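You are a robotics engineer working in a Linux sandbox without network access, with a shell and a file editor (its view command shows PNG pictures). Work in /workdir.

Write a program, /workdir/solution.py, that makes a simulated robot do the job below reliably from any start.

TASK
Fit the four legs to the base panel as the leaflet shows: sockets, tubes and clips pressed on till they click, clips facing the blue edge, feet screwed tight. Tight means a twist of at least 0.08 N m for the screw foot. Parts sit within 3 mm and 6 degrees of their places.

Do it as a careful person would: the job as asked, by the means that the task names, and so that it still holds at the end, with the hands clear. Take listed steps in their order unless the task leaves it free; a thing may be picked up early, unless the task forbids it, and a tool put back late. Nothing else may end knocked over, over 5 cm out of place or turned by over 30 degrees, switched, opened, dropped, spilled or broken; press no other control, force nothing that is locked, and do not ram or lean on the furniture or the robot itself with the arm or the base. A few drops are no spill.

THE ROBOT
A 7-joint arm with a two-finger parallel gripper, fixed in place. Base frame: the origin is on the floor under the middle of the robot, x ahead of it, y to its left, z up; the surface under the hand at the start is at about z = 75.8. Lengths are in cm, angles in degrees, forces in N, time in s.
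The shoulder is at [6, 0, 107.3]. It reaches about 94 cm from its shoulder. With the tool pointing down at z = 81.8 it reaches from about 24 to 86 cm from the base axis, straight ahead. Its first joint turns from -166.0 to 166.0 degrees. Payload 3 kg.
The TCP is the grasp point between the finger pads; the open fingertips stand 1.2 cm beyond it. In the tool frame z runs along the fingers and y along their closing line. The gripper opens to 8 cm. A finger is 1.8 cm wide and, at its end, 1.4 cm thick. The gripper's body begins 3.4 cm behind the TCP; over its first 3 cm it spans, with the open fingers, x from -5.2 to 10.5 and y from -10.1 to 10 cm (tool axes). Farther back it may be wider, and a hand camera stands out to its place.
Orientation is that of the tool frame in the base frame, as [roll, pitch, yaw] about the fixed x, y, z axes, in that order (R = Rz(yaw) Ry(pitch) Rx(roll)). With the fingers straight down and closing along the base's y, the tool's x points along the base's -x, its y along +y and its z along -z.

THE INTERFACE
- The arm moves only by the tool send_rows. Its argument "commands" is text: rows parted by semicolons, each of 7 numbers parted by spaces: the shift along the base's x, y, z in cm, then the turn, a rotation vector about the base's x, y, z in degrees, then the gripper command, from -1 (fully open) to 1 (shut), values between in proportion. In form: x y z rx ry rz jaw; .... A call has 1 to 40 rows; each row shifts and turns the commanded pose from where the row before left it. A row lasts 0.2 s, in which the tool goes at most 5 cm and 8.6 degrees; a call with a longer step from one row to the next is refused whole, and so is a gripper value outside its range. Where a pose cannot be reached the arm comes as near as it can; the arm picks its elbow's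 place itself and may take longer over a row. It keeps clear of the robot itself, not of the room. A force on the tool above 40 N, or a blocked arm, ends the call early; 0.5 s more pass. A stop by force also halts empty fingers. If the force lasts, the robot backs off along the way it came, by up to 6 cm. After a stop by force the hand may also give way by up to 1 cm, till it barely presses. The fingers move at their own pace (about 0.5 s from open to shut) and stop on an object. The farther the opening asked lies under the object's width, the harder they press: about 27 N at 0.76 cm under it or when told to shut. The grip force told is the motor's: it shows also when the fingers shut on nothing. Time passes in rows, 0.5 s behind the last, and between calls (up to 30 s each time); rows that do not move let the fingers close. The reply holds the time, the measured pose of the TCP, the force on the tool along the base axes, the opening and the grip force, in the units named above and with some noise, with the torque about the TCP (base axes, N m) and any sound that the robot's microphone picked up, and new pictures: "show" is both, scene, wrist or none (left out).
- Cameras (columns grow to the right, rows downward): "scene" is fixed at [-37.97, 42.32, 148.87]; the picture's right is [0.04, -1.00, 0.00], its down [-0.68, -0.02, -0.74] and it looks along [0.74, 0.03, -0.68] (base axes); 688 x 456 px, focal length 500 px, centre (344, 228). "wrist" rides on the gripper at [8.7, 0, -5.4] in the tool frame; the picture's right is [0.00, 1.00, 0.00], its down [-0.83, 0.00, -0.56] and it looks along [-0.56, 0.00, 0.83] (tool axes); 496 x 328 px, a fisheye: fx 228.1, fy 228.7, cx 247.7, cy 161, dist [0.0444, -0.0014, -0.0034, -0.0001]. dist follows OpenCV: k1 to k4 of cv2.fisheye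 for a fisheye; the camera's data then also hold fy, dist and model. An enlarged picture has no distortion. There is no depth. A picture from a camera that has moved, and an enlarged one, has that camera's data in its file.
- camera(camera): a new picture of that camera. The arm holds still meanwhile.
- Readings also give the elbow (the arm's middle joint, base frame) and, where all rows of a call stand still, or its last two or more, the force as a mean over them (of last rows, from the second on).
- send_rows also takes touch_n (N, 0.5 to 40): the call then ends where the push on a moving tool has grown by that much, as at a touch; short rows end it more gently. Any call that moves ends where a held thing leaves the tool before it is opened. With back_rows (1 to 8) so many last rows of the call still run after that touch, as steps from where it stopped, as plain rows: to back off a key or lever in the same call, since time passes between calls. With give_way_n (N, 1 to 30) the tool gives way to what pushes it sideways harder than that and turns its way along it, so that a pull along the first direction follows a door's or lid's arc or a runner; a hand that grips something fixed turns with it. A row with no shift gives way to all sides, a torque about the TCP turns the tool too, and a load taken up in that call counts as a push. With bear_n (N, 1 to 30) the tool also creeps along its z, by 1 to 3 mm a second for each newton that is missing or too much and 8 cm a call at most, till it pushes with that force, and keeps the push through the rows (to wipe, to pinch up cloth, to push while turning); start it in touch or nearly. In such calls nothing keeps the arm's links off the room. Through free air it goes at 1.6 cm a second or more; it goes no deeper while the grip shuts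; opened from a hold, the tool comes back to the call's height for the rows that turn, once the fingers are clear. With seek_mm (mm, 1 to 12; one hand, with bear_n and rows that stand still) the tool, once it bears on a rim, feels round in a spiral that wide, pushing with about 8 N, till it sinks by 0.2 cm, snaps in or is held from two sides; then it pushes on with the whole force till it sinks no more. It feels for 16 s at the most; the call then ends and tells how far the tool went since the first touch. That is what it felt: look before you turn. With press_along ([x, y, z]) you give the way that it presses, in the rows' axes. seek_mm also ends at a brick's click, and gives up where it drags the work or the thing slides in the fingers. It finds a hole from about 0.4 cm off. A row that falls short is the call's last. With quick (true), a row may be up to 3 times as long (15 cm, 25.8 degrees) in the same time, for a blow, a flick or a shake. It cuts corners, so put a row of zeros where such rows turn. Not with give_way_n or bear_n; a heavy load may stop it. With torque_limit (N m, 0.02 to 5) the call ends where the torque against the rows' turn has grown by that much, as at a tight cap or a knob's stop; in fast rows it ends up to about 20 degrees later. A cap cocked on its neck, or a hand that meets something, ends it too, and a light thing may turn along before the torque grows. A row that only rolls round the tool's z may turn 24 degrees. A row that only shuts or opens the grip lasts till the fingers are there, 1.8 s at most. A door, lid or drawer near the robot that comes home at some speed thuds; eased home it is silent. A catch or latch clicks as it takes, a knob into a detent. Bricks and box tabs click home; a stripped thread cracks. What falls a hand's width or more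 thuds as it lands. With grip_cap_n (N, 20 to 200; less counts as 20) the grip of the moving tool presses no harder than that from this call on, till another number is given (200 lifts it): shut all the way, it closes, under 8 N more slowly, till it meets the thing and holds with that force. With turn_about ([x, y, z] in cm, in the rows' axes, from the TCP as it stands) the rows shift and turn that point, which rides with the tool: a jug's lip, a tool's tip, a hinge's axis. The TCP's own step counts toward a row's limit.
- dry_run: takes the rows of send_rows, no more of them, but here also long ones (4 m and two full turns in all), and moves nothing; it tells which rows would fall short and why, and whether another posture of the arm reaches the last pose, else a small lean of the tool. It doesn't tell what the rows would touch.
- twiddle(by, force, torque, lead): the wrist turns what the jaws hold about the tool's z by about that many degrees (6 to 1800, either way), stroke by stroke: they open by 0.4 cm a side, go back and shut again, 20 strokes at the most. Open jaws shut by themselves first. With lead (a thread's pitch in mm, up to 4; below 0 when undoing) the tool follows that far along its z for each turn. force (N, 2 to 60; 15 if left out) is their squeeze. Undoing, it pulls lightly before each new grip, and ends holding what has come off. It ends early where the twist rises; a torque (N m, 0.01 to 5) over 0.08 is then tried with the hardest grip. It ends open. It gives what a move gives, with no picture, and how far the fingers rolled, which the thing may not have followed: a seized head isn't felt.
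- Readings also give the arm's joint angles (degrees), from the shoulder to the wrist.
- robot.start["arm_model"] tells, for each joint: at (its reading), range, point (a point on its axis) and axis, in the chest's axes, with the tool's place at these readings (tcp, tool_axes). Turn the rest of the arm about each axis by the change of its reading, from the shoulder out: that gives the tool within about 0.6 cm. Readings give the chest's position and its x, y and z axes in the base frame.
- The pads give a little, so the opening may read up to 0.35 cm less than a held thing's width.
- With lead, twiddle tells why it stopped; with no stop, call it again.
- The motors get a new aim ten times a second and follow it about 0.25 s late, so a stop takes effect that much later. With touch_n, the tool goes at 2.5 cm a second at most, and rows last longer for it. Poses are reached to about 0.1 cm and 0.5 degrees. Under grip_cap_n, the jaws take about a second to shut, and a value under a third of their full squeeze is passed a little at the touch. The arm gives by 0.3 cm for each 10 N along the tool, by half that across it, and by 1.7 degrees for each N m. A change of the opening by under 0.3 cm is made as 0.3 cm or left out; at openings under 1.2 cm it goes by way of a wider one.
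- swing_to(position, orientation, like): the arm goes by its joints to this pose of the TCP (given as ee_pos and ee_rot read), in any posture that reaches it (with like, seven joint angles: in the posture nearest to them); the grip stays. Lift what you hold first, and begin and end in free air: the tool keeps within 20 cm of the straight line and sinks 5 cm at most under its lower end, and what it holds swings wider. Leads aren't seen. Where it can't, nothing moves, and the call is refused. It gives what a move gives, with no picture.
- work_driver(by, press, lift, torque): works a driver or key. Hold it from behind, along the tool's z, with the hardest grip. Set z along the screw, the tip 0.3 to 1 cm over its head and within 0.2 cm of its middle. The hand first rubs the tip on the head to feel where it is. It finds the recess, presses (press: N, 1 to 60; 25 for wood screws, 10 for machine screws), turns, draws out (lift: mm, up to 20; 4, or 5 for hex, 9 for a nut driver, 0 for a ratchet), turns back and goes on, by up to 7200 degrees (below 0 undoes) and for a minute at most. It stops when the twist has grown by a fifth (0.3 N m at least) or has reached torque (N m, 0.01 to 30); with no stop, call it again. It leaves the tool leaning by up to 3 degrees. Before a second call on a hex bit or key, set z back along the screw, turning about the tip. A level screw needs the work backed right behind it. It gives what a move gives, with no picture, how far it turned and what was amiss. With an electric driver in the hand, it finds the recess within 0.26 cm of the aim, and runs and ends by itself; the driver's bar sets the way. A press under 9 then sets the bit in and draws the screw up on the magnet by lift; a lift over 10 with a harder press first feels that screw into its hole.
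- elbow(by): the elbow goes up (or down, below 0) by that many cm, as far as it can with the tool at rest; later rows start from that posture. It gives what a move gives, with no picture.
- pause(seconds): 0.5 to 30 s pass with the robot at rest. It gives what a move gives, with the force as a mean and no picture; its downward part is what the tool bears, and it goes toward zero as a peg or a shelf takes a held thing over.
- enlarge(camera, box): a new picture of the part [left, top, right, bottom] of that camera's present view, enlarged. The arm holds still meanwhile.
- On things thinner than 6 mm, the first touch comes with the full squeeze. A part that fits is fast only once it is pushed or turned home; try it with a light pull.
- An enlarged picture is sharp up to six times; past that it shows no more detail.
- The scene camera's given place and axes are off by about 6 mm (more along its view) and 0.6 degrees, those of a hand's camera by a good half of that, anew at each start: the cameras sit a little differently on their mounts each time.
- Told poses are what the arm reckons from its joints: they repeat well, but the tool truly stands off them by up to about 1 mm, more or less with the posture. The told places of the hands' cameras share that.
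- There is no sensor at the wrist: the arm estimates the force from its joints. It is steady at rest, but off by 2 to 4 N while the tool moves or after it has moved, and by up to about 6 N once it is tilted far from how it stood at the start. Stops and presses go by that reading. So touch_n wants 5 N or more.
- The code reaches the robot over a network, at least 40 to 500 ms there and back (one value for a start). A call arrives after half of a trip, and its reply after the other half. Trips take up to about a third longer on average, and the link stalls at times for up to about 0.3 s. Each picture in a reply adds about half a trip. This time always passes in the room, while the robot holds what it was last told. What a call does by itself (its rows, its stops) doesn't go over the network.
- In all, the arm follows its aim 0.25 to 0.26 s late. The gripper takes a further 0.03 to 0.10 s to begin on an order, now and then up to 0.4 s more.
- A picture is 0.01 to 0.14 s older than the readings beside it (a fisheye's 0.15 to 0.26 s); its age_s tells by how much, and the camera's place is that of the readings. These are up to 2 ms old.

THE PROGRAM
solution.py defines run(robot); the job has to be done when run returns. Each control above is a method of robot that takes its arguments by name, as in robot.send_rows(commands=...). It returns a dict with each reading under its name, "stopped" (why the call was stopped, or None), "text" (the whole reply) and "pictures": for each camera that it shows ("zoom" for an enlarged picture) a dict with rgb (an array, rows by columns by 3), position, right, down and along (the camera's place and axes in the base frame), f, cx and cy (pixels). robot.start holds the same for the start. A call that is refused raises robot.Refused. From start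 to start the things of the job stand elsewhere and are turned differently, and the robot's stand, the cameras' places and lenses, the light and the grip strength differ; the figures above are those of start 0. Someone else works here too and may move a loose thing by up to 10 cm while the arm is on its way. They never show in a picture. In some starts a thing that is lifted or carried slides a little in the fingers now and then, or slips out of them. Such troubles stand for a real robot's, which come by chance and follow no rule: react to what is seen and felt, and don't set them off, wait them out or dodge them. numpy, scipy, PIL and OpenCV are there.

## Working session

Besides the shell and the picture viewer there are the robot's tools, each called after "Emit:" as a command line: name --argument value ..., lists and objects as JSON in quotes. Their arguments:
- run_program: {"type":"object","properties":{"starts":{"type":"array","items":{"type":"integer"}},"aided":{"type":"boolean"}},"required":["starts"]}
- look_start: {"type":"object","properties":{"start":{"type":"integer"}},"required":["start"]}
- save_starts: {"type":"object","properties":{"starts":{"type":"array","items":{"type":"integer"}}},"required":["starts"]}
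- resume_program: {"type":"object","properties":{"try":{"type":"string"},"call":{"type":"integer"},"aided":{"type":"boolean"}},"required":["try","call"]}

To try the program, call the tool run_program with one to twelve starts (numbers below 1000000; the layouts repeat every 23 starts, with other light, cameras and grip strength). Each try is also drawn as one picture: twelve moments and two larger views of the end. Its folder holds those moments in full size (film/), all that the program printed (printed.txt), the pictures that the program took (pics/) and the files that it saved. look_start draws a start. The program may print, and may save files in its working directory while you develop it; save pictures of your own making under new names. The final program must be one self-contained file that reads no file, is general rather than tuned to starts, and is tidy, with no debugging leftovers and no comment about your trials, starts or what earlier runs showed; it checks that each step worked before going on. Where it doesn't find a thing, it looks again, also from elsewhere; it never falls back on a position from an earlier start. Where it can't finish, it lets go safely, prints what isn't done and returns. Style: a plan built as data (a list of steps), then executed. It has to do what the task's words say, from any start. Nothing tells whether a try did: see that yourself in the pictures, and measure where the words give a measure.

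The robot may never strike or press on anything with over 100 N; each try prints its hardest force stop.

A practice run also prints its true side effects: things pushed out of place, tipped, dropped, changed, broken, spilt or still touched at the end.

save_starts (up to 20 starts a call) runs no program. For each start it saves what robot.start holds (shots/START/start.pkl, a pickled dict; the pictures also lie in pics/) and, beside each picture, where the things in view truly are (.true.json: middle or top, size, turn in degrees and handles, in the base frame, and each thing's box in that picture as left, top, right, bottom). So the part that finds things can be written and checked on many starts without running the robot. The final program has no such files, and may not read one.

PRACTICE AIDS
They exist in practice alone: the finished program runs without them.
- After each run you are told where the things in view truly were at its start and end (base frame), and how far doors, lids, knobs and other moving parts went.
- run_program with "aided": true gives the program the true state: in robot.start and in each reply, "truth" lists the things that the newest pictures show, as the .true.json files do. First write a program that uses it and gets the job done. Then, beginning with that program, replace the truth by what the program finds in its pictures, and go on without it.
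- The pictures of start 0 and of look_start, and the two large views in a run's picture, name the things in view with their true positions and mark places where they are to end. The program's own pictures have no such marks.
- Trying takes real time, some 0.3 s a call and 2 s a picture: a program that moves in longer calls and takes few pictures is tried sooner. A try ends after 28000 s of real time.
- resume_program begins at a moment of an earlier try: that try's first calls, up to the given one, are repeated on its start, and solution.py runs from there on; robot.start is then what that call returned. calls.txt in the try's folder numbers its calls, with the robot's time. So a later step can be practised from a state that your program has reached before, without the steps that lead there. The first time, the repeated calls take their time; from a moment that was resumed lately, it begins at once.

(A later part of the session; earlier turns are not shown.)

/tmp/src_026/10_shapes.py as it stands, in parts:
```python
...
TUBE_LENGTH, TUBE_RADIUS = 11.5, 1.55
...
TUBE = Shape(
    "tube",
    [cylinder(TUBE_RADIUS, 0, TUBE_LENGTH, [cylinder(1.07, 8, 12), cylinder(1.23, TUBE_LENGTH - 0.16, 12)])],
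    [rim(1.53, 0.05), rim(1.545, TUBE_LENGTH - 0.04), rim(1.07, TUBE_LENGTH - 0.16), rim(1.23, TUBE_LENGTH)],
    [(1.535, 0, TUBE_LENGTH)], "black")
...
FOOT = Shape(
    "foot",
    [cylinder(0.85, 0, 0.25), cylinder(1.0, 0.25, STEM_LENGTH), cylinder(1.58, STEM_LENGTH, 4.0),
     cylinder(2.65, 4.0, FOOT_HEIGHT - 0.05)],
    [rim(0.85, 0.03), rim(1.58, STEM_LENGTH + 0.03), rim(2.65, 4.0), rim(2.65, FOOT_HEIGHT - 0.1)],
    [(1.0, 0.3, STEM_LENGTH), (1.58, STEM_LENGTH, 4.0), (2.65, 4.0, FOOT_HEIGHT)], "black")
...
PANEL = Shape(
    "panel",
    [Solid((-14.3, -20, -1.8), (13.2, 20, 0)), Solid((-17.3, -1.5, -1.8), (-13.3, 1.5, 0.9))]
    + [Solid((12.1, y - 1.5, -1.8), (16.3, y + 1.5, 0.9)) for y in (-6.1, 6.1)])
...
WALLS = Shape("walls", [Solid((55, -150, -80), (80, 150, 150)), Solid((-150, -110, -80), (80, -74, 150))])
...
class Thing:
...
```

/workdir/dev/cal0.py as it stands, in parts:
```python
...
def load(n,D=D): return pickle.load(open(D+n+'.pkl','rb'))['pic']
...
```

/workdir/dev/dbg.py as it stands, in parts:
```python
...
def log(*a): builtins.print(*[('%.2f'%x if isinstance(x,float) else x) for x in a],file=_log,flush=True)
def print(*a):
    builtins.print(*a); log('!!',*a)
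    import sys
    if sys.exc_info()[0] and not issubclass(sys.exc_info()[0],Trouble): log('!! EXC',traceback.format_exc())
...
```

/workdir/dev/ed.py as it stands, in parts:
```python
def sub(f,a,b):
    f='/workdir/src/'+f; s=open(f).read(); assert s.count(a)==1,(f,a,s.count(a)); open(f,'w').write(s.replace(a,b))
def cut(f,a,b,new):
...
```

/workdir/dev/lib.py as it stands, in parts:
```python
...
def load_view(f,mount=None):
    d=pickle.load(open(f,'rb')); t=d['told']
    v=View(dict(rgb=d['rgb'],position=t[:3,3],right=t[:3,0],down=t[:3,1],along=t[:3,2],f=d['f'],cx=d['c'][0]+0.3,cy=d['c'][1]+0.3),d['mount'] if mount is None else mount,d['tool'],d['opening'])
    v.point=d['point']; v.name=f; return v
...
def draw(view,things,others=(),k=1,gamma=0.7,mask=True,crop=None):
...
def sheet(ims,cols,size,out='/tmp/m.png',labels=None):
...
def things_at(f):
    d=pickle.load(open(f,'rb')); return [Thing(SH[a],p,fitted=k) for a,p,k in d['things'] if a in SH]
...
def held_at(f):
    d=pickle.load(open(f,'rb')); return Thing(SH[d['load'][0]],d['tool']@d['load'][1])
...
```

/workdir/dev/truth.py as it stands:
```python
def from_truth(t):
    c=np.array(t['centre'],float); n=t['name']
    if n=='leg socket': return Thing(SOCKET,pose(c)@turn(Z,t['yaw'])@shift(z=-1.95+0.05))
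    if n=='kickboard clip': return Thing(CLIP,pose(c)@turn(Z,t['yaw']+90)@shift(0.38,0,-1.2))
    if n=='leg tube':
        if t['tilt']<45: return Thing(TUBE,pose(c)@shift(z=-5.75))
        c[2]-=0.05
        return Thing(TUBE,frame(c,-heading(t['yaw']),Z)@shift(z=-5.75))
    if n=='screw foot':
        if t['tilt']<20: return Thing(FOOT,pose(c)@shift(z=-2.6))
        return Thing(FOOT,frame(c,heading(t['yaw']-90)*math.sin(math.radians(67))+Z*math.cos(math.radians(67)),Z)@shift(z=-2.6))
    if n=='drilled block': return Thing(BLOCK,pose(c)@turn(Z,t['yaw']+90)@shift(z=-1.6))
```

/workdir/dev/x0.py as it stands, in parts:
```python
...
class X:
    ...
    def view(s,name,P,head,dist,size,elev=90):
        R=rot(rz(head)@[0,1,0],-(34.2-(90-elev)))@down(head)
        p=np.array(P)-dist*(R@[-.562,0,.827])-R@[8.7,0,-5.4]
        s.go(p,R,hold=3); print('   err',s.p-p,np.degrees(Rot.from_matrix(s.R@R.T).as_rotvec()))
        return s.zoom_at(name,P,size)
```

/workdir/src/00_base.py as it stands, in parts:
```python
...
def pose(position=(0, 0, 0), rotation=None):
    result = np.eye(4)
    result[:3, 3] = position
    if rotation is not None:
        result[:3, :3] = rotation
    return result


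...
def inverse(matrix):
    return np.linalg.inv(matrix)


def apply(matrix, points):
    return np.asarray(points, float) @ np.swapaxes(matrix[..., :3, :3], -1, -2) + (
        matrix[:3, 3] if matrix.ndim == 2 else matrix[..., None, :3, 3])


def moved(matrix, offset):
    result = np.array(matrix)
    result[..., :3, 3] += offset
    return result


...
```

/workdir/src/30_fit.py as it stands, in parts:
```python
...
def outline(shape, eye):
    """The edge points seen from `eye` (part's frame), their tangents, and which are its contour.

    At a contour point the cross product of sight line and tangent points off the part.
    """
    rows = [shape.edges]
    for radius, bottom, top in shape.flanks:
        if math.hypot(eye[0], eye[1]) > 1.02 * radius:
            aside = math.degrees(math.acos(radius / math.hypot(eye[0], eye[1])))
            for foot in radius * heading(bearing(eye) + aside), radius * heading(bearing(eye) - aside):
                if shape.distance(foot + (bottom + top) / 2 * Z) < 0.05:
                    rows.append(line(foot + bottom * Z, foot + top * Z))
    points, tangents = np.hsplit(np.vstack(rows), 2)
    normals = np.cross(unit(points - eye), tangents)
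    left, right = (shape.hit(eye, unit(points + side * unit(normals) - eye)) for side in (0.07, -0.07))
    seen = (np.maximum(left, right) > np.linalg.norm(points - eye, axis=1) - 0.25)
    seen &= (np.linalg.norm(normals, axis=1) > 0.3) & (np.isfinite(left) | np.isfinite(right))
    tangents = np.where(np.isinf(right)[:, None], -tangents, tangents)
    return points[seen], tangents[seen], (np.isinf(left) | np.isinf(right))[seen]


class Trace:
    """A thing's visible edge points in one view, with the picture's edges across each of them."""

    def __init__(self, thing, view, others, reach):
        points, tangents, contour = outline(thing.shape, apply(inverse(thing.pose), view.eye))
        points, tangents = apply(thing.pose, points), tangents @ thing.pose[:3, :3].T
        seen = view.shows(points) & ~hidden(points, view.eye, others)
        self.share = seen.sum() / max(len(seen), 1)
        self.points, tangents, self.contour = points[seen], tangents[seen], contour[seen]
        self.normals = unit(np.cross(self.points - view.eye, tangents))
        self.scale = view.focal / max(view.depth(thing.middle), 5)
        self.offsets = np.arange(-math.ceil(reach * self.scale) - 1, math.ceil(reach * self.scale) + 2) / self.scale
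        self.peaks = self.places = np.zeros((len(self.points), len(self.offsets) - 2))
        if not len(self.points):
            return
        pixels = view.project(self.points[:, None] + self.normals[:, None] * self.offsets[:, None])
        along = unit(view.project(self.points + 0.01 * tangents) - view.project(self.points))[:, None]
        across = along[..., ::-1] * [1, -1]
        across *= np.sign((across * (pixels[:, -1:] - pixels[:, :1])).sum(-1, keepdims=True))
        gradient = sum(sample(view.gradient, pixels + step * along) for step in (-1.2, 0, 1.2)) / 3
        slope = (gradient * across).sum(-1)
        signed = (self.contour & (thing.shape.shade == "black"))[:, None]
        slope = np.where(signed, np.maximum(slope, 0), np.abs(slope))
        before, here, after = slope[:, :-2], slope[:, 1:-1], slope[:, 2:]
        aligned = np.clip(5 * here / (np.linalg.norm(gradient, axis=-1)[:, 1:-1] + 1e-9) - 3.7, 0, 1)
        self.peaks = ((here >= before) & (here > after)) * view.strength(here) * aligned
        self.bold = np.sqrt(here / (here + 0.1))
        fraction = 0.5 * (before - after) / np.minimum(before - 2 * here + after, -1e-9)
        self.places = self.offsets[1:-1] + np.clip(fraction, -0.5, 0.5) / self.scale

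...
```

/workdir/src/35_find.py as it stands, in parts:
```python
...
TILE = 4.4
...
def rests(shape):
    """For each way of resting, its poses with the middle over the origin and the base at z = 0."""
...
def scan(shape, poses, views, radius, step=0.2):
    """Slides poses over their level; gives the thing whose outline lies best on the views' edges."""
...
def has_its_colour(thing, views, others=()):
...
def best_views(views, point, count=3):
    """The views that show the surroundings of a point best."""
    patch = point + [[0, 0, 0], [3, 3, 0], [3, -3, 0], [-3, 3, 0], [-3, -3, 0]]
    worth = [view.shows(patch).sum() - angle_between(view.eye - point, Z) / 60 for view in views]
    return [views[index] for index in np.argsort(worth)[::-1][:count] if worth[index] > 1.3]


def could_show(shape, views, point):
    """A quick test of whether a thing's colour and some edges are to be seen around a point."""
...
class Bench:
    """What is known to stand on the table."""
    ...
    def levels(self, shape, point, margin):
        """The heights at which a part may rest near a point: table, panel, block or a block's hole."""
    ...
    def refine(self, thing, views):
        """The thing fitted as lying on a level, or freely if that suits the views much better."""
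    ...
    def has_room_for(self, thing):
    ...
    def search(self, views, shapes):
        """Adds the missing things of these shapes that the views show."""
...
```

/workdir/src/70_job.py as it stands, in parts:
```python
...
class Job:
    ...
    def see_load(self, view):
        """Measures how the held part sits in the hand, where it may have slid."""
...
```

View /tmp/m.png

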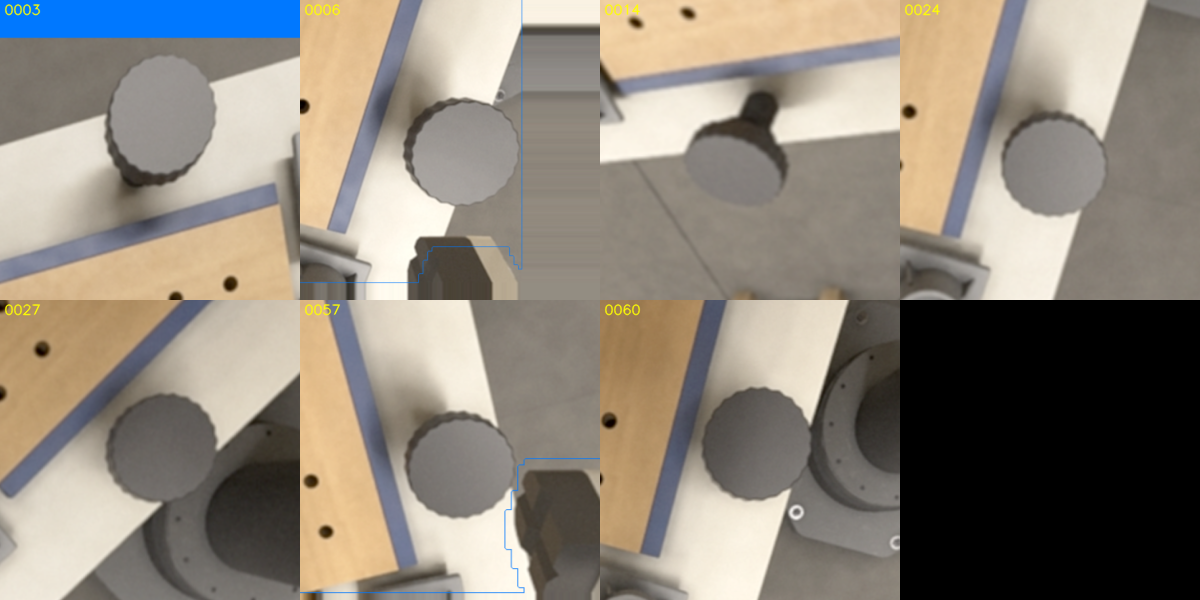

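```bash
cd /workdir; cat > /tmp/a.py <<'E'
exec(open('/workdir/dev/lib.py').read())
d='/workdir/runs/031_start20/'
th=things_at(d+'v0230.pkl'); mount=pickle.load(open(d+'v0230.pkl','rb'))['mount']
vs=[load_view(d+'v%04d.pkl'%n,mount) for n in (3,6,10,14,128,131,134,137,140,143,146,149,152,155)]
b=Bench(th[0].pose); b.things+=[t for t in th if t.shape not in (PANEL,WALLS)]
p=np.array([6.5,39.3,76.6])
print(apply(inverse(b.panel.pose),p))
tiles=b.tiles(); near=tiles[np.linalg.norm((tiles-p)[:,:2],axis=1)<5]
for pt in near:
    seen=best_views(vs,pt+2.5*Z)
    print(pt,[v.name[-8:-4] for v in seen],could_show(FOOT,seen,pt+2.5*Z),b.levels(FOOT,pt,TILE/2))
    for poses,odd in rests(FOOT):
        for level in b.levels(FOOT,pt,TILE/2):
            g=scan(FOOT,moved(poses,np.append(pt[:2],level)),seen,TILE/2)
            s=best_views(vs,g.middle,4); t=b.refine(g,s)
            print('   ',odd,level,g.middle,'%.2f'%g.score,b.has_room_for(g),b.levels(FOOT,g.middle,0.5),'-> %.2f'%t.score,t.middle,has_its_colour(t,s,b.things))
E
python /tmp/a.py; grep -n "foot" runs/031_start20/printed.txt | head -20
```

```text
[-17.6   13.13   0.79]
[ 6.45 35.96 74.  ] ['0134', '0137', '0014'] True [74.0]
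    0 74.0 [ 5.05 34.16 76.58] 0.11 False [74.0] -> 0.08 [ 5.22 34.26 76.58] False
    0.05 74.0 [ 6.85 37.76 76.58] 0.19 True [74.0] -> 0.11 [ 7.04 37.79 76.57] False
    0 74.0 [ 6.45 37.36 75.89] 0.19 True [74.0] -> 0.35 [ 6.29 38.1  76.7 ] True
[ 3.34 39.07 74.  ] ['0137', '0134', '0014'] True [74.0]
    0 74.0 [ 5.54 39.27 76.58] 0.19 True [74.0] -> 0.71 [ 6.41 39.32 76.63] True
    0.05 74.0 [ 4.74 40.07 76.58] 0.15 True [74.0] -> 0.12 [ 4.99 40.01 76.6 ] False
    0 74.0 [ 5.54 39.07 75.89] 0.21 True [74.0] -> 0.17 [ 5.44 39.33 75.9 ] True
[ 9.56 39.07 74.  ] ['0134', '0137', '0006'] True [74.0, 75.8]
    0 74.0 [ 8.76 39.67 76.58] 0.16 True [74.0] -> 0.07 [ 8.85 39.75 76.58] True
    0 75.8 [ 8.36 40.27 78.38] 0.17 True [74.0] -> 0.08 [ 8.21 40.37 76.58] True
    0.05 74.0 [ 7.96 39.87 76.58] 0.14 False [74.0] -> 0.03 [ 8.13 40.12 76.58] True
    0.05 75.8 [ 8.56 39.67 78.38] 0.14 True [74.0] -> 0.03 [ 8.16 40.06 76.58] True
    0 74.0 [ 9.16 37.87 75.89] 0.16 False [74.0] -> 0.09 [ 9.33 38.12 75.88] True
    0 75.8 [ 8.36 39.67 77.69] 0.20 True [74.0] -> 0.18 [ 8.46 39.93 77.8 ] True
[ 6.45 42.18 74.  ] ['0137', '0006', '0134'] True [74.0, 75.8]
    0 74.0 [ 7.85 40.58 76.58] 0.14 True [74.0] -> 0.09 [ 7.81 40.8  76.58] True
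    0 75.8 [ 8.25 40.58 78.38] 0.14 True [74.0] -> 0.08 [ 8.01 40.6  76.58] True
    0.05 74.0 [ 7.85 39.98 76.58] 0.15 False [74.0] -> 0.03 [ 8.12 40.12 76.58] True
    0.05 75.8 [ 5.65 39.98 78.38] 0.18 True [74.0] -> 0.12 [ 4.98 40.04 76.59] False
    0 74.0 [ 4.85 40.38 75.89] 0.17 True [74.0] -> 0.43 [ 5.14 39.82 76.86] True
    0 75.8 [ 4.85 39.98 77.69] 0.21 True [74.0] -> 0.17 [ 4.51 39.91 75.92] False
3:put in the front right foot: no foot is to be seen
4:put in the front right foot: the hand ran into something
5:put in the front right foot: the foot is not where it was
```

```bash
cd /workdir; awk '/take tube \[34.5/{f=1} f{print} /does not go home/{if(f) exit}' runs/031_start56/log.txt | cut -c1-330; grep -n "seek\|felt" -i runs/0[23]*/log.txt | cut -c1-420 | head -20
```

```text
take tube [34.5  75.85 75.59] (10.2, 78, 0) cost 3.38 open 5.10 path 2
    249 send_ 408.10 [25.99, 76.28, 85.42] [179.5, 25.8, 179.5] F [1.0, 0.5, -1.0] w 5.15 q    
    250 swing 409.20 [28.71, 76.29, 81.43] [179.9, 12.0, 175.7] F [1.5, -0.2, -0.6] w 5.15 q [77, 66, -2, 52, -12, 60, 86] dq 0.8  
    251 send_ 410.40 [28.85, 76.3, 81.48] [179.8, 12.0, 175.2] F [0.9, -0.4, -1.5] w 5.15 q    
    252 picture [34.5 75.8 75.6] 8.00
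see_again 252 [ 0.   -0.06  0.01] score 0.84 
    253 send_ 411.90 [28.92, 76.26, 81.46] [-179.8, 11.8, 175.3] F [1.0, -1.5, -1.2] w 5.15 q    
    254 send_ 415.30 [30.13, 76.14, 75.64] [179.9, 12.0, 175.7] F [1.9, -0.5, -0.7] w 5.15 q   {'touch_n': 9} 
    255 send_ 416.50 [29.98, 76.17, 75.58] [179.9, 12.0, 175.2] F [0.4, 0.0, -0.2] w 5.15 q    
    256 send_ 417.50 [29.98, 76.17, 75.57] [179.9, 12.0, 175.2] F [0.6, 0.6, 0.1] w 3.07 q    
    257 send_ 419.30 [30.03, 76.14, 79.02] [-180.0, 12.0, 175.2] F [1.3, 1.1, -2.1] w 3.07 q    
took w 3.07
    258 swing 422.00 [26.87, 55.49, 100.12] [-143.0, -19.7, -135.5] F [-0.1, 0.0, -0.6] w 3.07 q [78, 34, 0, 80, -21, 101, 29] dq 2.1  
    259 swing 423.90 [25.97, 40.19, 90.07] [179.2, -77.9, -74.0] F [1.9, 0.4, -2.3] w 3.07 q [79, 41, -1, 98, -29, 114, -20] dq 1.8  
    260 send_ 425.20 [25.99, 40.2, 90.0] [-179.0, -78.2, -76.4] F [3.0, -0.2, -0.6] w 3.07 q    
    261 picture [26.  40.2 85.6] 8.00
see_load 261 score 0.66 tcp moved [ 0.11 -0.01 -0.12] [-0.  -0.4 -0.4] 
vote tube 261 11.50 1.00 up 1.0 
aim offset [-0.02 -0.04]
    262 send_ 427.10 [26.03, 40.05, 89.39] [-179.0, -78.2, -76.4] F [2.7, -1.2, -1.3] w 3.07 q    
    263 send_ 428.30 [26.02, 40.06, 89.28] [-177.3, -78.6, -78.0] F [2.9, -0.6, -1.1] w 3.07 q    
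    264 send_ 429.60 [26.03, 40.05, 88.99] [-177.4, -78.6, -77.9] F [2.6, -1.0, 0.2] w 3.07 q   {'touch_n': 9} stopped in row 3: the force on the tool changed by as much as was asked
    265 send_ 430.80 [26.03, 40.05, 89.0] [-177.3, -78.6, -78.0] F [2.6, -1.1, 0.2] w 3.07 q    
    266 send_ 432.20 [26.03, 40.06, 88.94] [-177.5, -78.6, -77.8] F [2.7, -2.4, 1.0] w 3.07 q   {'touch_n': 9} stopped in row 3: the force on the tool changed by as much as was asked
    267 send_ 433.40 [26.03, 40.07, 88.94] [-177.5, -78.6, -77.8] F [2.6, -2.3, 0.8] w 3.07 q    
    268 send_ 434.50 [26.03, 40.08, 88.94] [-177.6, -78.6, -77.8] F [2.8, -1.9, -0.8] w 3.07 q   {'touch_n': 9} stopped in row 3: the force on the tool changed by as much as was asked
    269 send_ 435.70 [26.03, 40.08, 88.94] [-177.5, -78.6, -77.8] F [2.8, -2.1, -0.8] w 3.07 q    
    270 send_ 436.80 [26.01, 40.12, 88.95] [-177.5, -78.6, -77.8] F [2.7, -1.8, -0.7] w 3.07 q   {'touch_n': 9} stopped in row 3: the force on the tool changed by as much as was asked
    271 send_ 438.00 [25.97, 40.05, 88.96] [-178.7, -78.2, -76.6] F [2.9, -1.5, -0.9] w 3.07 q    
    272 send_ 439.10 [25.99, 40.07, 88.94] [-178.8, -78.2, -76.6] F [4.0, -0.3, -1.6] w 3.07 q   {'touch_n': 9} stopped in row 2: the force on the tool changed by as much as was asked
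    273 send_ 440.40 [25.99, 40.07, 88.94] [-178.7, -78.2, -76.6] F [4.0, -0.3, -1.8] w 3.07 q    
    274 send_ 441.60 [26.01, 40.06, 89.88] [-178.7, -78.2, -76.6] F [3.7, -1.6, -1.1] w 3.07 q    
    275 picture [26.  40.2 85.6] 8.00
see_load 275 score 0.66 tcp moved [ 0.04  0.03 -0.06] [ 0.  -0.3  0.3] 
vote tube 275 11.50 1.00 up 1.0 
aim offset [ 0.01 -0.05]
    276 send_ 443.40 [26.11, 40.05, 89.37] [-178.9, -78.9, -76.4] F [2.6, -1.2, -0.8] w 3.07 q    
    277 send_ 444.70 [25.94, 40.0, 89.23] [-179.0, -78.9, -76.4] F [3.2, -0.9, -0.2] w 3.07 q    
    278 send_ 445.90 [26.1, 40.01, 89.24] [179.4, -78.5, -74.8] F [2.4, -0.1, -0.5] w 3.07 q    
    279 send_ 447.20 [26.06, 40.01, 88.96] [179.3, -78.5, -74.7] F [2.6, -0.7, 0.8] w 3.07 q   {'touch_n': 9} stopped in row 4: the force on the tool changed by as much as was asked
    280 send_ 448.40 [26.06, 40.02, 88.96] [179.3, -78.5, -74.7] F [2.7, -0.5, 0.3] w 3.07 q    
    281 send_ 449.60 [26.05, 40.03, 88.96] [179.3, -78.5, -74.6] F [2.5, -1.5, 0.1] w 3.07 q   {'touch_n': 9} stopped in row 3: the force on the tool changed by as much as was asked
    282 send_ 450.80 [26.14, 39.98, 88.95] [179.3, -78.5, -74.7] F [2.0, -0.9, 0.6] w 3.07 q    
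    283 send_ 451.90 [26.11, 39.99, 88.94] [179.3, -78.5, -74.7] F [1.3, -2.0, -0.5] w 3.07 q   {'touch_n': 9} stopped in row 3: the force on the tool changed by as much as was asked
    284 send_ 453.10 [26.1, 39.99, 88.94] [-178.8, -78.2, -76.0] F [2.2, -1.3, -0.9] w 3.07 q    
    285 send_ 454.40 [26.09, 40.02, 88.93] [-179.1, -78.4, -75.8] F [1.1, -0.9, -0.4] w 3.07 q   {'touch_n': 9} stopped in row 3: the force on the tool changed by as much as was asked
    286 send_ 455.60 [26.09, 40.02, 88.93] [-179.1, -78.4, -75.8] F [1.2, -1.0, -0.8] w 3.07 q    
    287 send_ 456.80 [26.09, 40.07, 88.9] [-179.0, -78.5, -76.1] F [2.1, -1.1, 0.1] w 3.07 q   {'touch_n': 9} stopped in row 3: the force on the tool changed by as much as was asked
    288 send_ 457.90 [26.14, 40.0, 88.94] [-179.1, -78.5, -76.0] F [1.0, -0.7, -1.0] w 3.07 q    
    289 send_ 475.20 [25.97, 40.39, 88.74] [178.1, -78.4, -73.4] F [2.2, -0.6, 6.9] w 3.07 q   {'bear_n': 8, 'seek_mm': 4, 'press_along': [0, 0, -1]} the tool went since the first touch: [-0.15, 0.37, -0.18]
    290 send_ 476.40 [26.0, 40.39, 88.74] [178.6, -78.6, -74.0] F [-0.1, -0.5, 2.2] w 3.07 q   {'touch_n': 9} stopped in row 3: the force on the tool changed by as much as was asked
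    291 send_ 477.60 [26.06, 40.35, 88.77] [-178.5, -78.6, -76.7] F [1.2, -0.4, 1.7] w 3.07 q    
    292 send_ 478.70 [26.09, 40.35, 88.77] [-178.2, -78.6, -77.1] F [1.9, -0.7, 1.4] w 3.07 q   {'touch_n': 9} stopped in row 3: the force on the tool changed by as much as was asked
    293 send_ 479.90 [26.08, 40.35, 88.77] [-178.1, -78.7, -77.2] F [2.1, -0.5, 0.6] w 3.07 q    
    294 send_ 481.10 [26.17, 40.38, 88.79] [179.9, -78.7, -75.3] F [1.4, 0.0, 0.6] w 3.07 q   {'touch_n': 9} stopped in row 3: the force on the tool changed by as much as was asked
    295 send_ 482.30 [26.07, 40.29, 88.76] [178.9, -78.4, -73.9] F [1.4, -0.6, 0.1] w 3.07 q    
    296 send_ 483.50 [26.06, 40.31, 88.76] [179.1, -78.5, -74.2] F [1.7, -1.2, 0.1] w 3.07 q   {'touch_n': 9} stopped in row 3: the force on the tool changed by as much as was asked
    297 send_ 484.70 [26.06, 40.31, 88.76] [179.2, -78.5, -74.2] F [1.8, -1.3, 0.0] w 3.07 q    
    298 send_ 485.90 [26.03, 40.33, 88.75] [179.1, -78.5, -74.2] F [0.2, -1.0, 1.2] w 3.07 q   {'touch_n': 9} stopped in row 3: the force on the tool changed by as much as was asked
    299 send_ 487.10 [26.03, 40.33, 88.75] [179.1, -78.5, -74.1] F [0.4, -1.1, 0.2] w 3.07 q    
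    300 send_ 488.30 [26.03, 40.34, 89.91] [179.2, -78.5, -74.3] F [1.7, -0.4, -1.4] w 3.07 q    
    301 picture [26.  40.5 85.6] 8.00
see_load 301 score 0.65 tcp moved [ 0.12 -0.02 -0.06] [-0.   0.2 -0.6] 
vote tube 301 11.50 1.00 up 1.0 
aim offset [ 0.   -0.02]
    302 send_ 490.10 [26.1, 39.98, 89.12] [-177.3, -78.5, -77.7] F [2.7, -1.1, -1.0] w 3.07 q    
    303 send_ 491.50 [26.09, 39.96, 88.78] [-177.4, -78.5, -77.6] F [1.3, -2.1, 0.4] w 3.07 q   {'touch_n': 9} stopped in row 4: the force on the tool changed by as much as was asked
    304 send_ 492.70 [26.09, 39.97, 88.77] [-177.3, -78.5, -77.6] F [1.4, -2.1, 0.1] w 3.07 q    
    305 send_ 493.80 [26.06, 39.98, 88.77] [-177.3, -78.5, -77.6] F [1.3, -1.3, -0.3] w 3.07 q   {'touch_n': 9} stopped in row 3: the force on the tool changed by as much as was asked
    306 send_ 495.10 [26.06, 39.98, 88.77] [-177.4, -78.5, -77.6] F [1.5, -1.0, -0.4] w 3.07 q    
    307 send_ 496.10 [26.05, 40.0, 88.77] [-177.4, -78.5, -77.5] F [1.1, -1.4, 0.1] w 3.07 q   {'touch_n': 9} stopped in row 2: the force on the tool changed by as much as was asked
    308 send_ 497.40 [26.12, 39.95, 88.78] [-177.4, -78.4, -77.6] F [1.1, -1.0, -0.1] w 3.07 q    
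    309 send_ 498.50 [26.11, 39.95, 88.78] [-177.3, -78.5, -77.7] F [2.0, -1.7, 0.4] w 3.07 q   {'touch_n': 9} stopped in row 2: the force on the tool changed by as much as was asked
    310 send_ 499.70 [26.11, 39.96, 88.78] [-177.3, -78.5, -77.7] F [2.0, -1.7, 0.1] w 3.07 q    
    311 send_ 500.80 [26.08, 39.97, 88.77] [-177.3, -78.5, -77.6] F [1.7, -1.2, 0.2] w 3.07 q   {'touch_n': 9} stopped in row 3: the force on the tool changed by as much as was asked
    312 send_ 502.10 [26.08, 39.97, 88.77] [-177.4, -78.5, -77.6] F [1.7, -1.1, -0.1] w 3.07 q    
    313 send_ 519.30 [26.25, 40.18, 88.67] [178.9, -78.3, -75.1] F [1.8, -0.8, 7.2] w 3.01 q   {'bear_n': 8, 'seek_mm': 4, 'press_along': [0, 0, -1]} the tool went since the first touch: [0.18, 0.19, -0.13]
    314 send_ 520.50 [26.24, 40.21, 88.67] [178.4, -78.6, -74.7] F [1.9, -0.4, 0.8] w 3.01 q   {'touch_n': 9} stopped in row 3: the force on the tool changed by as much as was asked
    315 send_ 521.70 [26.25, 40.22, 88.67] [178.4, -78.6, -74.7] F [2.0, -0.3, 0.3] w 3.01 q    
    316 send_ 522.90 [26.23, 40.24, 88.64] [178.4, -78.6, -74.8] F [2.4, -1.1, -0.1] w 3.01 q   {'touch_n': 9} stopped in row 3: the force on the tool changed by as much as was asked
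    317 send_ 524.10 [26.22, 40.24, 88.64] [178.5, -78.6, -74.8] F [2.4, -1.1, -0.1] w 3.01 q    
    318 send_ 525.20 [26.2, 40.26, 88.64] [178.4, -78.6, -74.7] F [2.8, -0.4, 1.4] w 3.01 q   {'touch_n': 9} stopped in row 3: the force on the tool changed by as much as was asked
    319 send_ 526.50 [26.25, 40.23, 88.65] [178.1, -78.5, -74.5] F [2.0, -0.0, 1.0] w 3.01 q    
    320 send_ 527.60 [26.23, 40.25, 88.64] [178.5, -78.6, -74.8] F [1.2, 0.5, 0.7] w 3.01 q   {'touch_n': 9} stopped in row 3: the force on the tool changed by as much as was asked
    321 send_ 528.90 [26.23, 40.25, 88.64] [178.5, -78.6, -74.9] F [1.3, 0.5, 0.4] w 3.01 q    
    322 send_ 530.10 [26.21, 40.27, 88.64] [178.5, -78.6, -74.8] F [1.5, -0.1, 1.1] w 3.01 q   {'touch_n': 9} stopped in row 3: the force on the tool changed by as much as was asked
    323 send_ 531.30 [26.22, 40.27, 88.64] [178.4, -78.6, -74.8] F [1.4, 0.1, 0.6] w 3.01 q    
    324 send_ 532.50 [26.3, 40.22, 89.73] [178.6, -78.6, -74.9] F [4.1, -0.6, -0.7] w 3.01 q    
!! press on the front left tube: the tube does not go home
runs/021_start33/log.txt:542:    429 send_ 676.30 [47.73, 18.77, 86.69] [-178.0, -59.8, 163.0] F [0.8, -1.0, 5.1] w 3.00 q   {'bear_n': 8, 'seek_mm': 4, 'press_along': [0, 0, -1]} the tool went since the first touch: [0.25, -0.1, -2.49]|stopped in row 2: it sank and bears again, or is held from two sides
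runs/031_start56/log.txt:355:    289 send_ 475.20 [25.97, 40.39, 88.74] [178.1, -78.4, -73.4] F [2.2, -0.6, 6.9] w 3.07 q   {'bear_n': 8, 'seek_mm': 4, 'press_along': [0, 0, -1]} the tool went since the first touch: [-0.15, 0.37, -0.18]
runs/031_start56/log.txt:382:    313 send_ 519.30 [26.25, 40.18, 88.67] [178.9, -78.3, -75.1] F [1.8, -0.8, 7.2] w 3.01 q   {'bear_n': 8, 'seek_mm': 4, 'press_along': [0, 0, -1]} the tool went since the first touch: [0.18, 0.19, -0.13]
```

```bash
cd /workdir; cat > /tmp/a.py <<'E'
import re,glob
rows=[]
for f in sorted(glob.glob('/workdir/runs/0[23]*/log.txt')):
    L=open(f).read().split('\n'); kind=None
    for i,l in enumerate(L):
        if l.startswith('take tube'): kind=re.search(r'\((.*)\)',l).group(1); cur=dict(f=f.split('/')[-2],kind=kind,aims=0,moved=[],set=False); rows.append(cur)
        elif l.startswith('take ') or l.startswith('== '): kind=None
        elif kind and l.startswith('aim offset'): cur['aims']+=1
        elif kind and l.startswith('see_load'): cur['moved'].append(l.split('score ')[1].replace('tcp moved ',''))
        elif kind and l.startswith('set_down'): cur['set']=True
from collections import defaultdict
D=defaultdict(list)
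for r in rows:
    if r['aims']: D[r['kind']].append(r)
for k in sorted(D,key=lambda k:tuple(float(x) for x in k.split(','))):
    print(k,len(D[k]),'aims',[r['aims'] for r in D[k]],' '.join(r['f'] for r in D[k] if r['aims']>1))
E
python /tmp/a.py
```

```text
4.0, 78, 0 11 aims [1, 1, 1, 1, 1, 1, 1, 2, 1, 1, 1] 026_start48
5.5, 78, 0 3 aims [1, 1, 1] 
5.5, 90, 0 2 aims [1, 1] 
7.0, 90, 0 13 aims [1, 1, 1, 1, 1, 1, 1, 1, 1, 1, 1, 1, 1] 
8.2, 90, 0 9 aims [1, 1, 1, 1, 1, 1, 1, 1, 1] 
9.2, -78, 0 1 aims [1] 
9.2, 45, 0 1 aims [1] 
9.2, 55, 0 3 aims [1, 1, 1] 
9.2, 90, 0 47 aims [1, 1, 1, 1, 1, 1, 1, 1, 1, 1, 1, 1, 1, 1, 1, 1, 1, 1, 1, 1, 1, 1, 1, 1, 1, 1, 1, 1, 1, 1, 1, 1, 1, 1, 1, 1, 1, 1, 1, 1, 1, 1, 1, 1, 1, 1, 1] 
10.2, -78, 0 4 aims [1, 1, 1, 1] 
10.2, 78, 0 2 aims [3, 3] 021_start33 031_start56
10.2, 90, 0 8 aims [1, 1, 1, 1, 1, 1, 1, 1] 
10.2, 102, 0 3 aims [1, 1, 1] 
```

```bash
cd /workdir; cat > /tmp/a.py <<'E'
exec(open('/workdir/dev/lib.py').read())
d='/workdir/runs/031_start56/'
ims=[];lab=[]
for n in (261,301,226):
    f=d+'v%04d.pkl'%n; v=load_view(f); h=held_at(f)
    low=apply(h.pose,(0,0,4))
    ims.append(draw(v,[],k=3,crop=(low,5),mask=False,gamma=0.5)); lab.append(n)
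for n in (261,301,226):
    f=d+'v%04d.pkl'%n; v=load_view(f); h=held_at(f)
    low=apply(h.pose,(0,0,4))
    ims.append(draw(v,[h],k=3,crop=(low,5),gamma=0.5)); lab.append(n)
sheet(ims,3,450,labels=lab)
E
python /tmp/a.py
```

```text
(no output)
```

View /tmp/m.png

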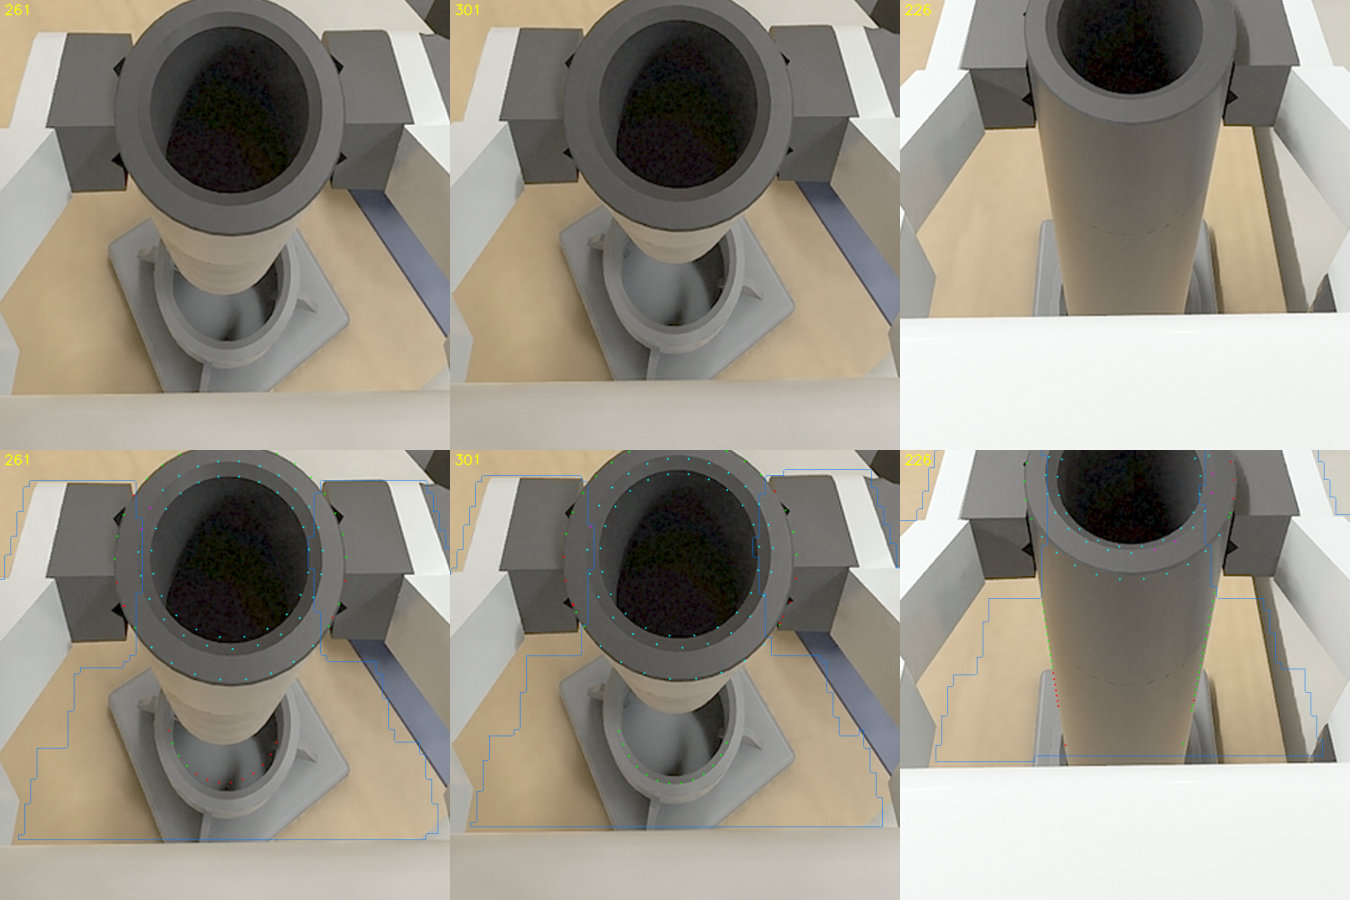

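```bash
cd /workdir; cat dev/ed.py; cat dev/t_held.py; rm -rf /tmp/src_031; cp -r src /tmp/src_031
python - <<'E'
exec(open('/workdir/dev/ed.py').read())
sub('30_fit',"seen &= (np.linalg.norm(normals, axis=1) > 0.3) & (np.isfinite(left) | np.isfinite(right))",
"""seen &= np.linalg.norm(normals, axis=1) > np.where(np.arange(len(points)) < len(shape.edges), 0.3, 0.1)
    seen &= np.isfinite(left) | np.isfinite(right)""")
sub('30_fit',"""        signed = (self.contour & (thing.shape.shade == "black"))[:, None]
        slope = np.where(signed, np.maximum(slope, 0), np.abs(slope))""",
"""        dark = self.contour & (thing.shape.shade == "black") & ~gleams(thing, self.points, view.eye)
        slope = np.where(dark[:, None], np.maximum(slope, 0), np.abs(slope))""")
sub('30_fit','''class Trace:''','''def gleams(thing, points, eye):
    """Which points lie on a tube's flank where it is seen at a glancing angle, and so mirrors its surroundings."""
    along = (points - eye) @ thing.pose[:3, 2]
    beyond_the_near_end = np.abs(along) > abs((thing.middle - eye) @ thing.pose[:3, 2]) - TUBE_LENGTH / 2 + 0.5
    return (thing.shape is TUBE) & beyond_the_near_end & (np.abs(along) > 0.87 * np.linalg.norm(points - eye, axis=1))


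class Trace:''')
E
cat > /tmp/b.py <<'E'
import sys,re,glob,pickle
src=sys.argv[1]
exec(open('/workdir/dev/lib.py').read().replace('/workdir/src/',src+'/'))
class A: pass
out={}
for f in sorted(glob.glob('/workdir/runs/0[23]*/log.txt')):
    L=open(f).read().split('\n'); kind=None
    for i,l in enumerate(L):
        if l.startswith('take '): kind=re.search(r'\((.*)\)',l).group(1) if l.startswith('take tube') else None
        elif kind and l.startswith('see_load'):
            p=f.replace('log.txt','v%04d.pkl'%int(l.split()[1]))
            if not os.path.exists(p): continue
            d=pickle.load(open(p,'rb'))
            if not d.get('load'): continue
            v=load_view(p); j=A(); j.arm=A(); j.arm.pose=v.tool; j.arm.load=Thing(TUBE,d['load'][1])
            try: r=Job.see_load(j,v)
            except Trouble: print('trouble',p); continue
            out[p]=(kind,r.score,j.arm.load.pose,d['load'][1],d['truth'])
pickle.dump(out,open(sys.argv[2],'wb'))
E
(OMP_NUM_THREADS=1 python /tmp/b.py /tmp/src_031 /tmp/old.pkl &  OMP_NUM_THREADS=1 python /tmp/b.py /workdir/src /tmp/new.pkl; wait)
cat > /tmp/c.py <<'E'
import pickle,numpy as np
np.set_printoptions(precision=2,suppress=True,linewidth=200)
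o=pickle.load(open('/tmp/old.pkl','rb')); n=pickle.load(open('/tmp/new.pkl','rb'))
k=0
for p in o:
    d=(n[p][2]-o[p][2])[:3,3]
    if np.linalg.norm(d)>0.05 or n[p][1]<0.62: print(p[14:],o[p][0],'%.2f %.2f'%(o[p][1],n[p][1]),'tip new-old',d,'old-prior',(o[p][2]-o[p][3])[:3,3],'new-prior',(n[p][2]-o[p][3])[:3,3])
print(len(o),np.mean([v[1] for v in o.values()]),np.mean([v[1] for v in n.values()]))
E
python /tmp/c.py
```

```text
def sub(f,a,b):
    f='/workdir/src/'+f; s=open(f).read(); assert s.count(a)==1,(f,a,s.count(a)); open(f,'w').write(s.replace(a,b))
def cut(f,a,b,new):
    f='/workdir/src/'+f; s=open(f).read(); i=s.index(a); j=s.index(b,i) if b else len(s); open(f,'w').write(s[:i]+new+s[j:])
exec(open('/workdir/dev/lib.py').read())
for f in sorted(glob.glob('/workdir/runs/013_start*/v*.pkl')):
    d=pickle.load(open(f,'rb'))
    if d['load'] and d['load'][0] in sys.argv[1:]:
        v=load_view(f); h=held_at(f); out=[]
        for pr in ((0.3,0.06,0.3,1,3,4),(0.3,0.08,0.3,0.8,1.2,1.5)):
            r=fit(h,[v],(),pr,v.tool,(0.4,0.25,0.15,0.08,0.04)); out.append('%s %.2f'%(dd(v.tool,r.pose@inverse(h.pose)@v.tool).round(1),r.score))
        print(f[-17:],h.shape.name,*out, bore_contrast(r,TUBE_LENGTH,v,[]) if h.shape is TUBE else '')
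021_start25/v0270.pkl 7.0, 90, 0 0.59 0.59 tip new-old [0. 0. 0.] old-prior [ 0.05  0.05 -0.09] new-prior [ 0.05  0.05 -0.09]
021_start31/v0272.pkl 9.2, 90, 0 0.57 0.57 tip new-old [0. 0. 0.] old-prior [-0.04  0.17 -0.03] new-prior [-0.04  0.17 -0.03]
021_start31/v0326.pkl 9.2, 90, 0 0.60 0.60 tip new-old [0. 0. 0.] old-prior [-0.01  0.14 -0.12] new-prior [-0.01  0.14 -0.12]
021_start32/v0187.pkl 9.2, 90, 0 0.59 0.59 tip new-old [0. 0. 0.] old-prior [-0.12 -0.13 -0.  ] new-prior [-0.12 -0.13 -0.  ]
021_start33/v0401.pkl 10.2, 78, 0 0.55 0.55 tip new-old [0. 0. 0.] old-prior [-0.32  0.12 -0.29] new-prior [-0.32  0.12 -0.29]
021_start33/v0415.pkl 10.2, 78, 0 0.61 0.61 tip new-old [0. 0. 0.] old-prior [-0.05 -0.   -0.03] new-prior [-0.05 -0.   -0.03]
021_start33/v0446.pkl 10.2, 78, 0 0.58 0.58 tip new-old [0. 0. 0.] old-prior [-0.1   0.    0.02] new-prior [-0.1   0.    0.02]
021_start42/v0186.pkl 10.2, 90, 0 0.62 0.62 tip new-old [0. 0. 0.] old-prior [ 0.09 -0.12 -0.07] new-prior [ 0.09 -0.12 -0.07]
022_start35/v0383.pkl 1.3, -102, 0.6 0.54 0.54 tip new-old [0. 0. 0.] old-prior [ 0.03  0.   -0.02] new-prior [ 0.03  0.   -0.02]
022_start38/v0251.pkl 9.2, 45, 0 0.57 0.57 tip new-old [0. 0. 0.] old-prior [0.25 0.11 0.11] new-prior [0.25 0.11 0.11]
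022_start38/v0343.pkl 9.2, 90, 0 0.53 0.53 tip new-old [0. 0. 0.] old-prior [ 0.04  0.07 -0.14] new-prior [ 0.04  0.07 -0.14]
022_start38/v0396.pkl 9.2, 90, 0 0.58 0.58 tip new-old [0. 0. 0.] old-prior [-0.01  0.01 -0.13] new-prior [-0.01  0.01 -0.13]
022_start39/v0371.pkl 9.2, 90, 0 0.62 0.62 tip new-old [0. 0. 0.] old-prior [0.04 0.11 0.1 ] new-prior [0.04 0.11 0.1 ]
022_start39/v0401.pkl 10.2, 78, 0.6 0.56 0.56 tip new-old [0. 0. 0.] old-prior [ 0.03  0.08 -0.16] new-prior [ 0.03  0.08 -0.16]
022_start40/v0387.pkl 4.0, 78, 0 0.51 0.51 tip new-old [0. 0. 0.] old-prior [-0.03 -0.01 -0.21] new-prior [-0.03 -0.01 -0.21]
022_start40/v0429.pkl 2.5, -90, 0.6 0.51 0.51 tip new-old [0. 0. 0.] old-prior [ 0.05  0.04 -0.05] new-prior [ 0.05  0.04 -0.05]
022_start40/v0450.pkl 9.2, 90, 0 0.58 0.58 tip new-old [0. 0. 0.] old-prior [ 0.01 -0.02 -0.01] new-prior [ 0.01 -0.02 -0.01]
022_start41/v0277.pkl 10.2, 90, 0 0.60 0.60 tip new-old [0. 0. 0.] old-prior [ 0.12  0.11 -0.05] new-prior [ 0.12  0.11 -0.05]
022_start41/v0360.pkl 9.2, 90, 0 0.60 0.60 tip new-old [0. 0. 0.] old-prior [ 0.03 -0.06 -0.07] new-prior [ 0.03 -0.06 -0.07]
022_start50/v0314.pkl 9.2, 90, 0 0.61 0.61 tip new-old [0. 0. 0.] old-prior [ 0.01  0.01 -0.13] new-prior [ 0.01  0.01 -0.13]
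026_start47/v0252.pkl 9.2, 55, 0 0.54 0.54 tip new-old [0. 0. 0.] old-prior [ 0.06 -0.02 -0.03] new-prior [ 0.06 -0.02 -0.03]
026_start49/v0427.pkl 9.2, 90, 0 0.61 0.61 tip new-old [0. 0. 0.] old-prior [0.02 0.03 0.08] new-prior [0.02 0.03 0.08]
026_start52/v0228.pkl 9.2, 90, 0 0.59 0.59 tip new-old [0. 0. 0.] old-prior [ 0.05 -0.08  0.01] new-prior [ 0.05 -0.08  0.01]
026_start52/v0309.pkl 9.2, 90, 0 0.55 0.55 tip new-old [0. 0. 0.] old-prior [ 0.12  0.01 -0.04] new-prior [ 0.12  0.01 -0.04]
026_start53/v0296.pkl 9.2, 90, 0 0.62 0.62 tip new-old [0. 0. 0.] old-prior [-0.14 -0.02 -0.  ] new-prior [-0.14 -0.02 -0.  ]
031_start20/v0439.pkl 5.5, 78, 0 0.54 0.54 tip new-old [0. 0. 0.] old-prior [-0.03  0.01 -0.29] new-prior [-0.03  0.01 -0.29]
031_start22/v0192.pkl 9.2, 90, 0 0.60 0.60 tip new-old [0. 0. 0.] old-prior [-0.15 -0.05  0.06] new-prior [-0.15 -0.05  0.06]
031_start22/v0304.pkl 9.2, 90, 0 0.58 0.58 tip new-old [0. 0. 0.] old-prior [ 0.05 -0.03 -0.02] new-prior [ 0.05 -0.03 -0.02]
031_start22/v0384.pkl 10.2, 90, 0 0.60 0.60 tip new-old [0. 0. 0.] old-prior [ 0.1  -0.07 -0.2 ] new-prior [ 0.1  -0.07 -0.2 ]
031_start54/v0272.pkl 9.2, 90, 0 0.55 0.55 tip new-old [0. 0. 0.] old-prior [ 0.11  0.01 -0.12] new-prior [ 0.11  0.01 -0.12]
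129 0.6621153499960728 0.6621153499960728Traceback (most recent call last):
  File "<stdin>", line 2, in <module>
  File "<string>", line 2, in sub
FileNotFoundError: [Errno 2] No such file or directory: '/workdir/src/30_fit'
```

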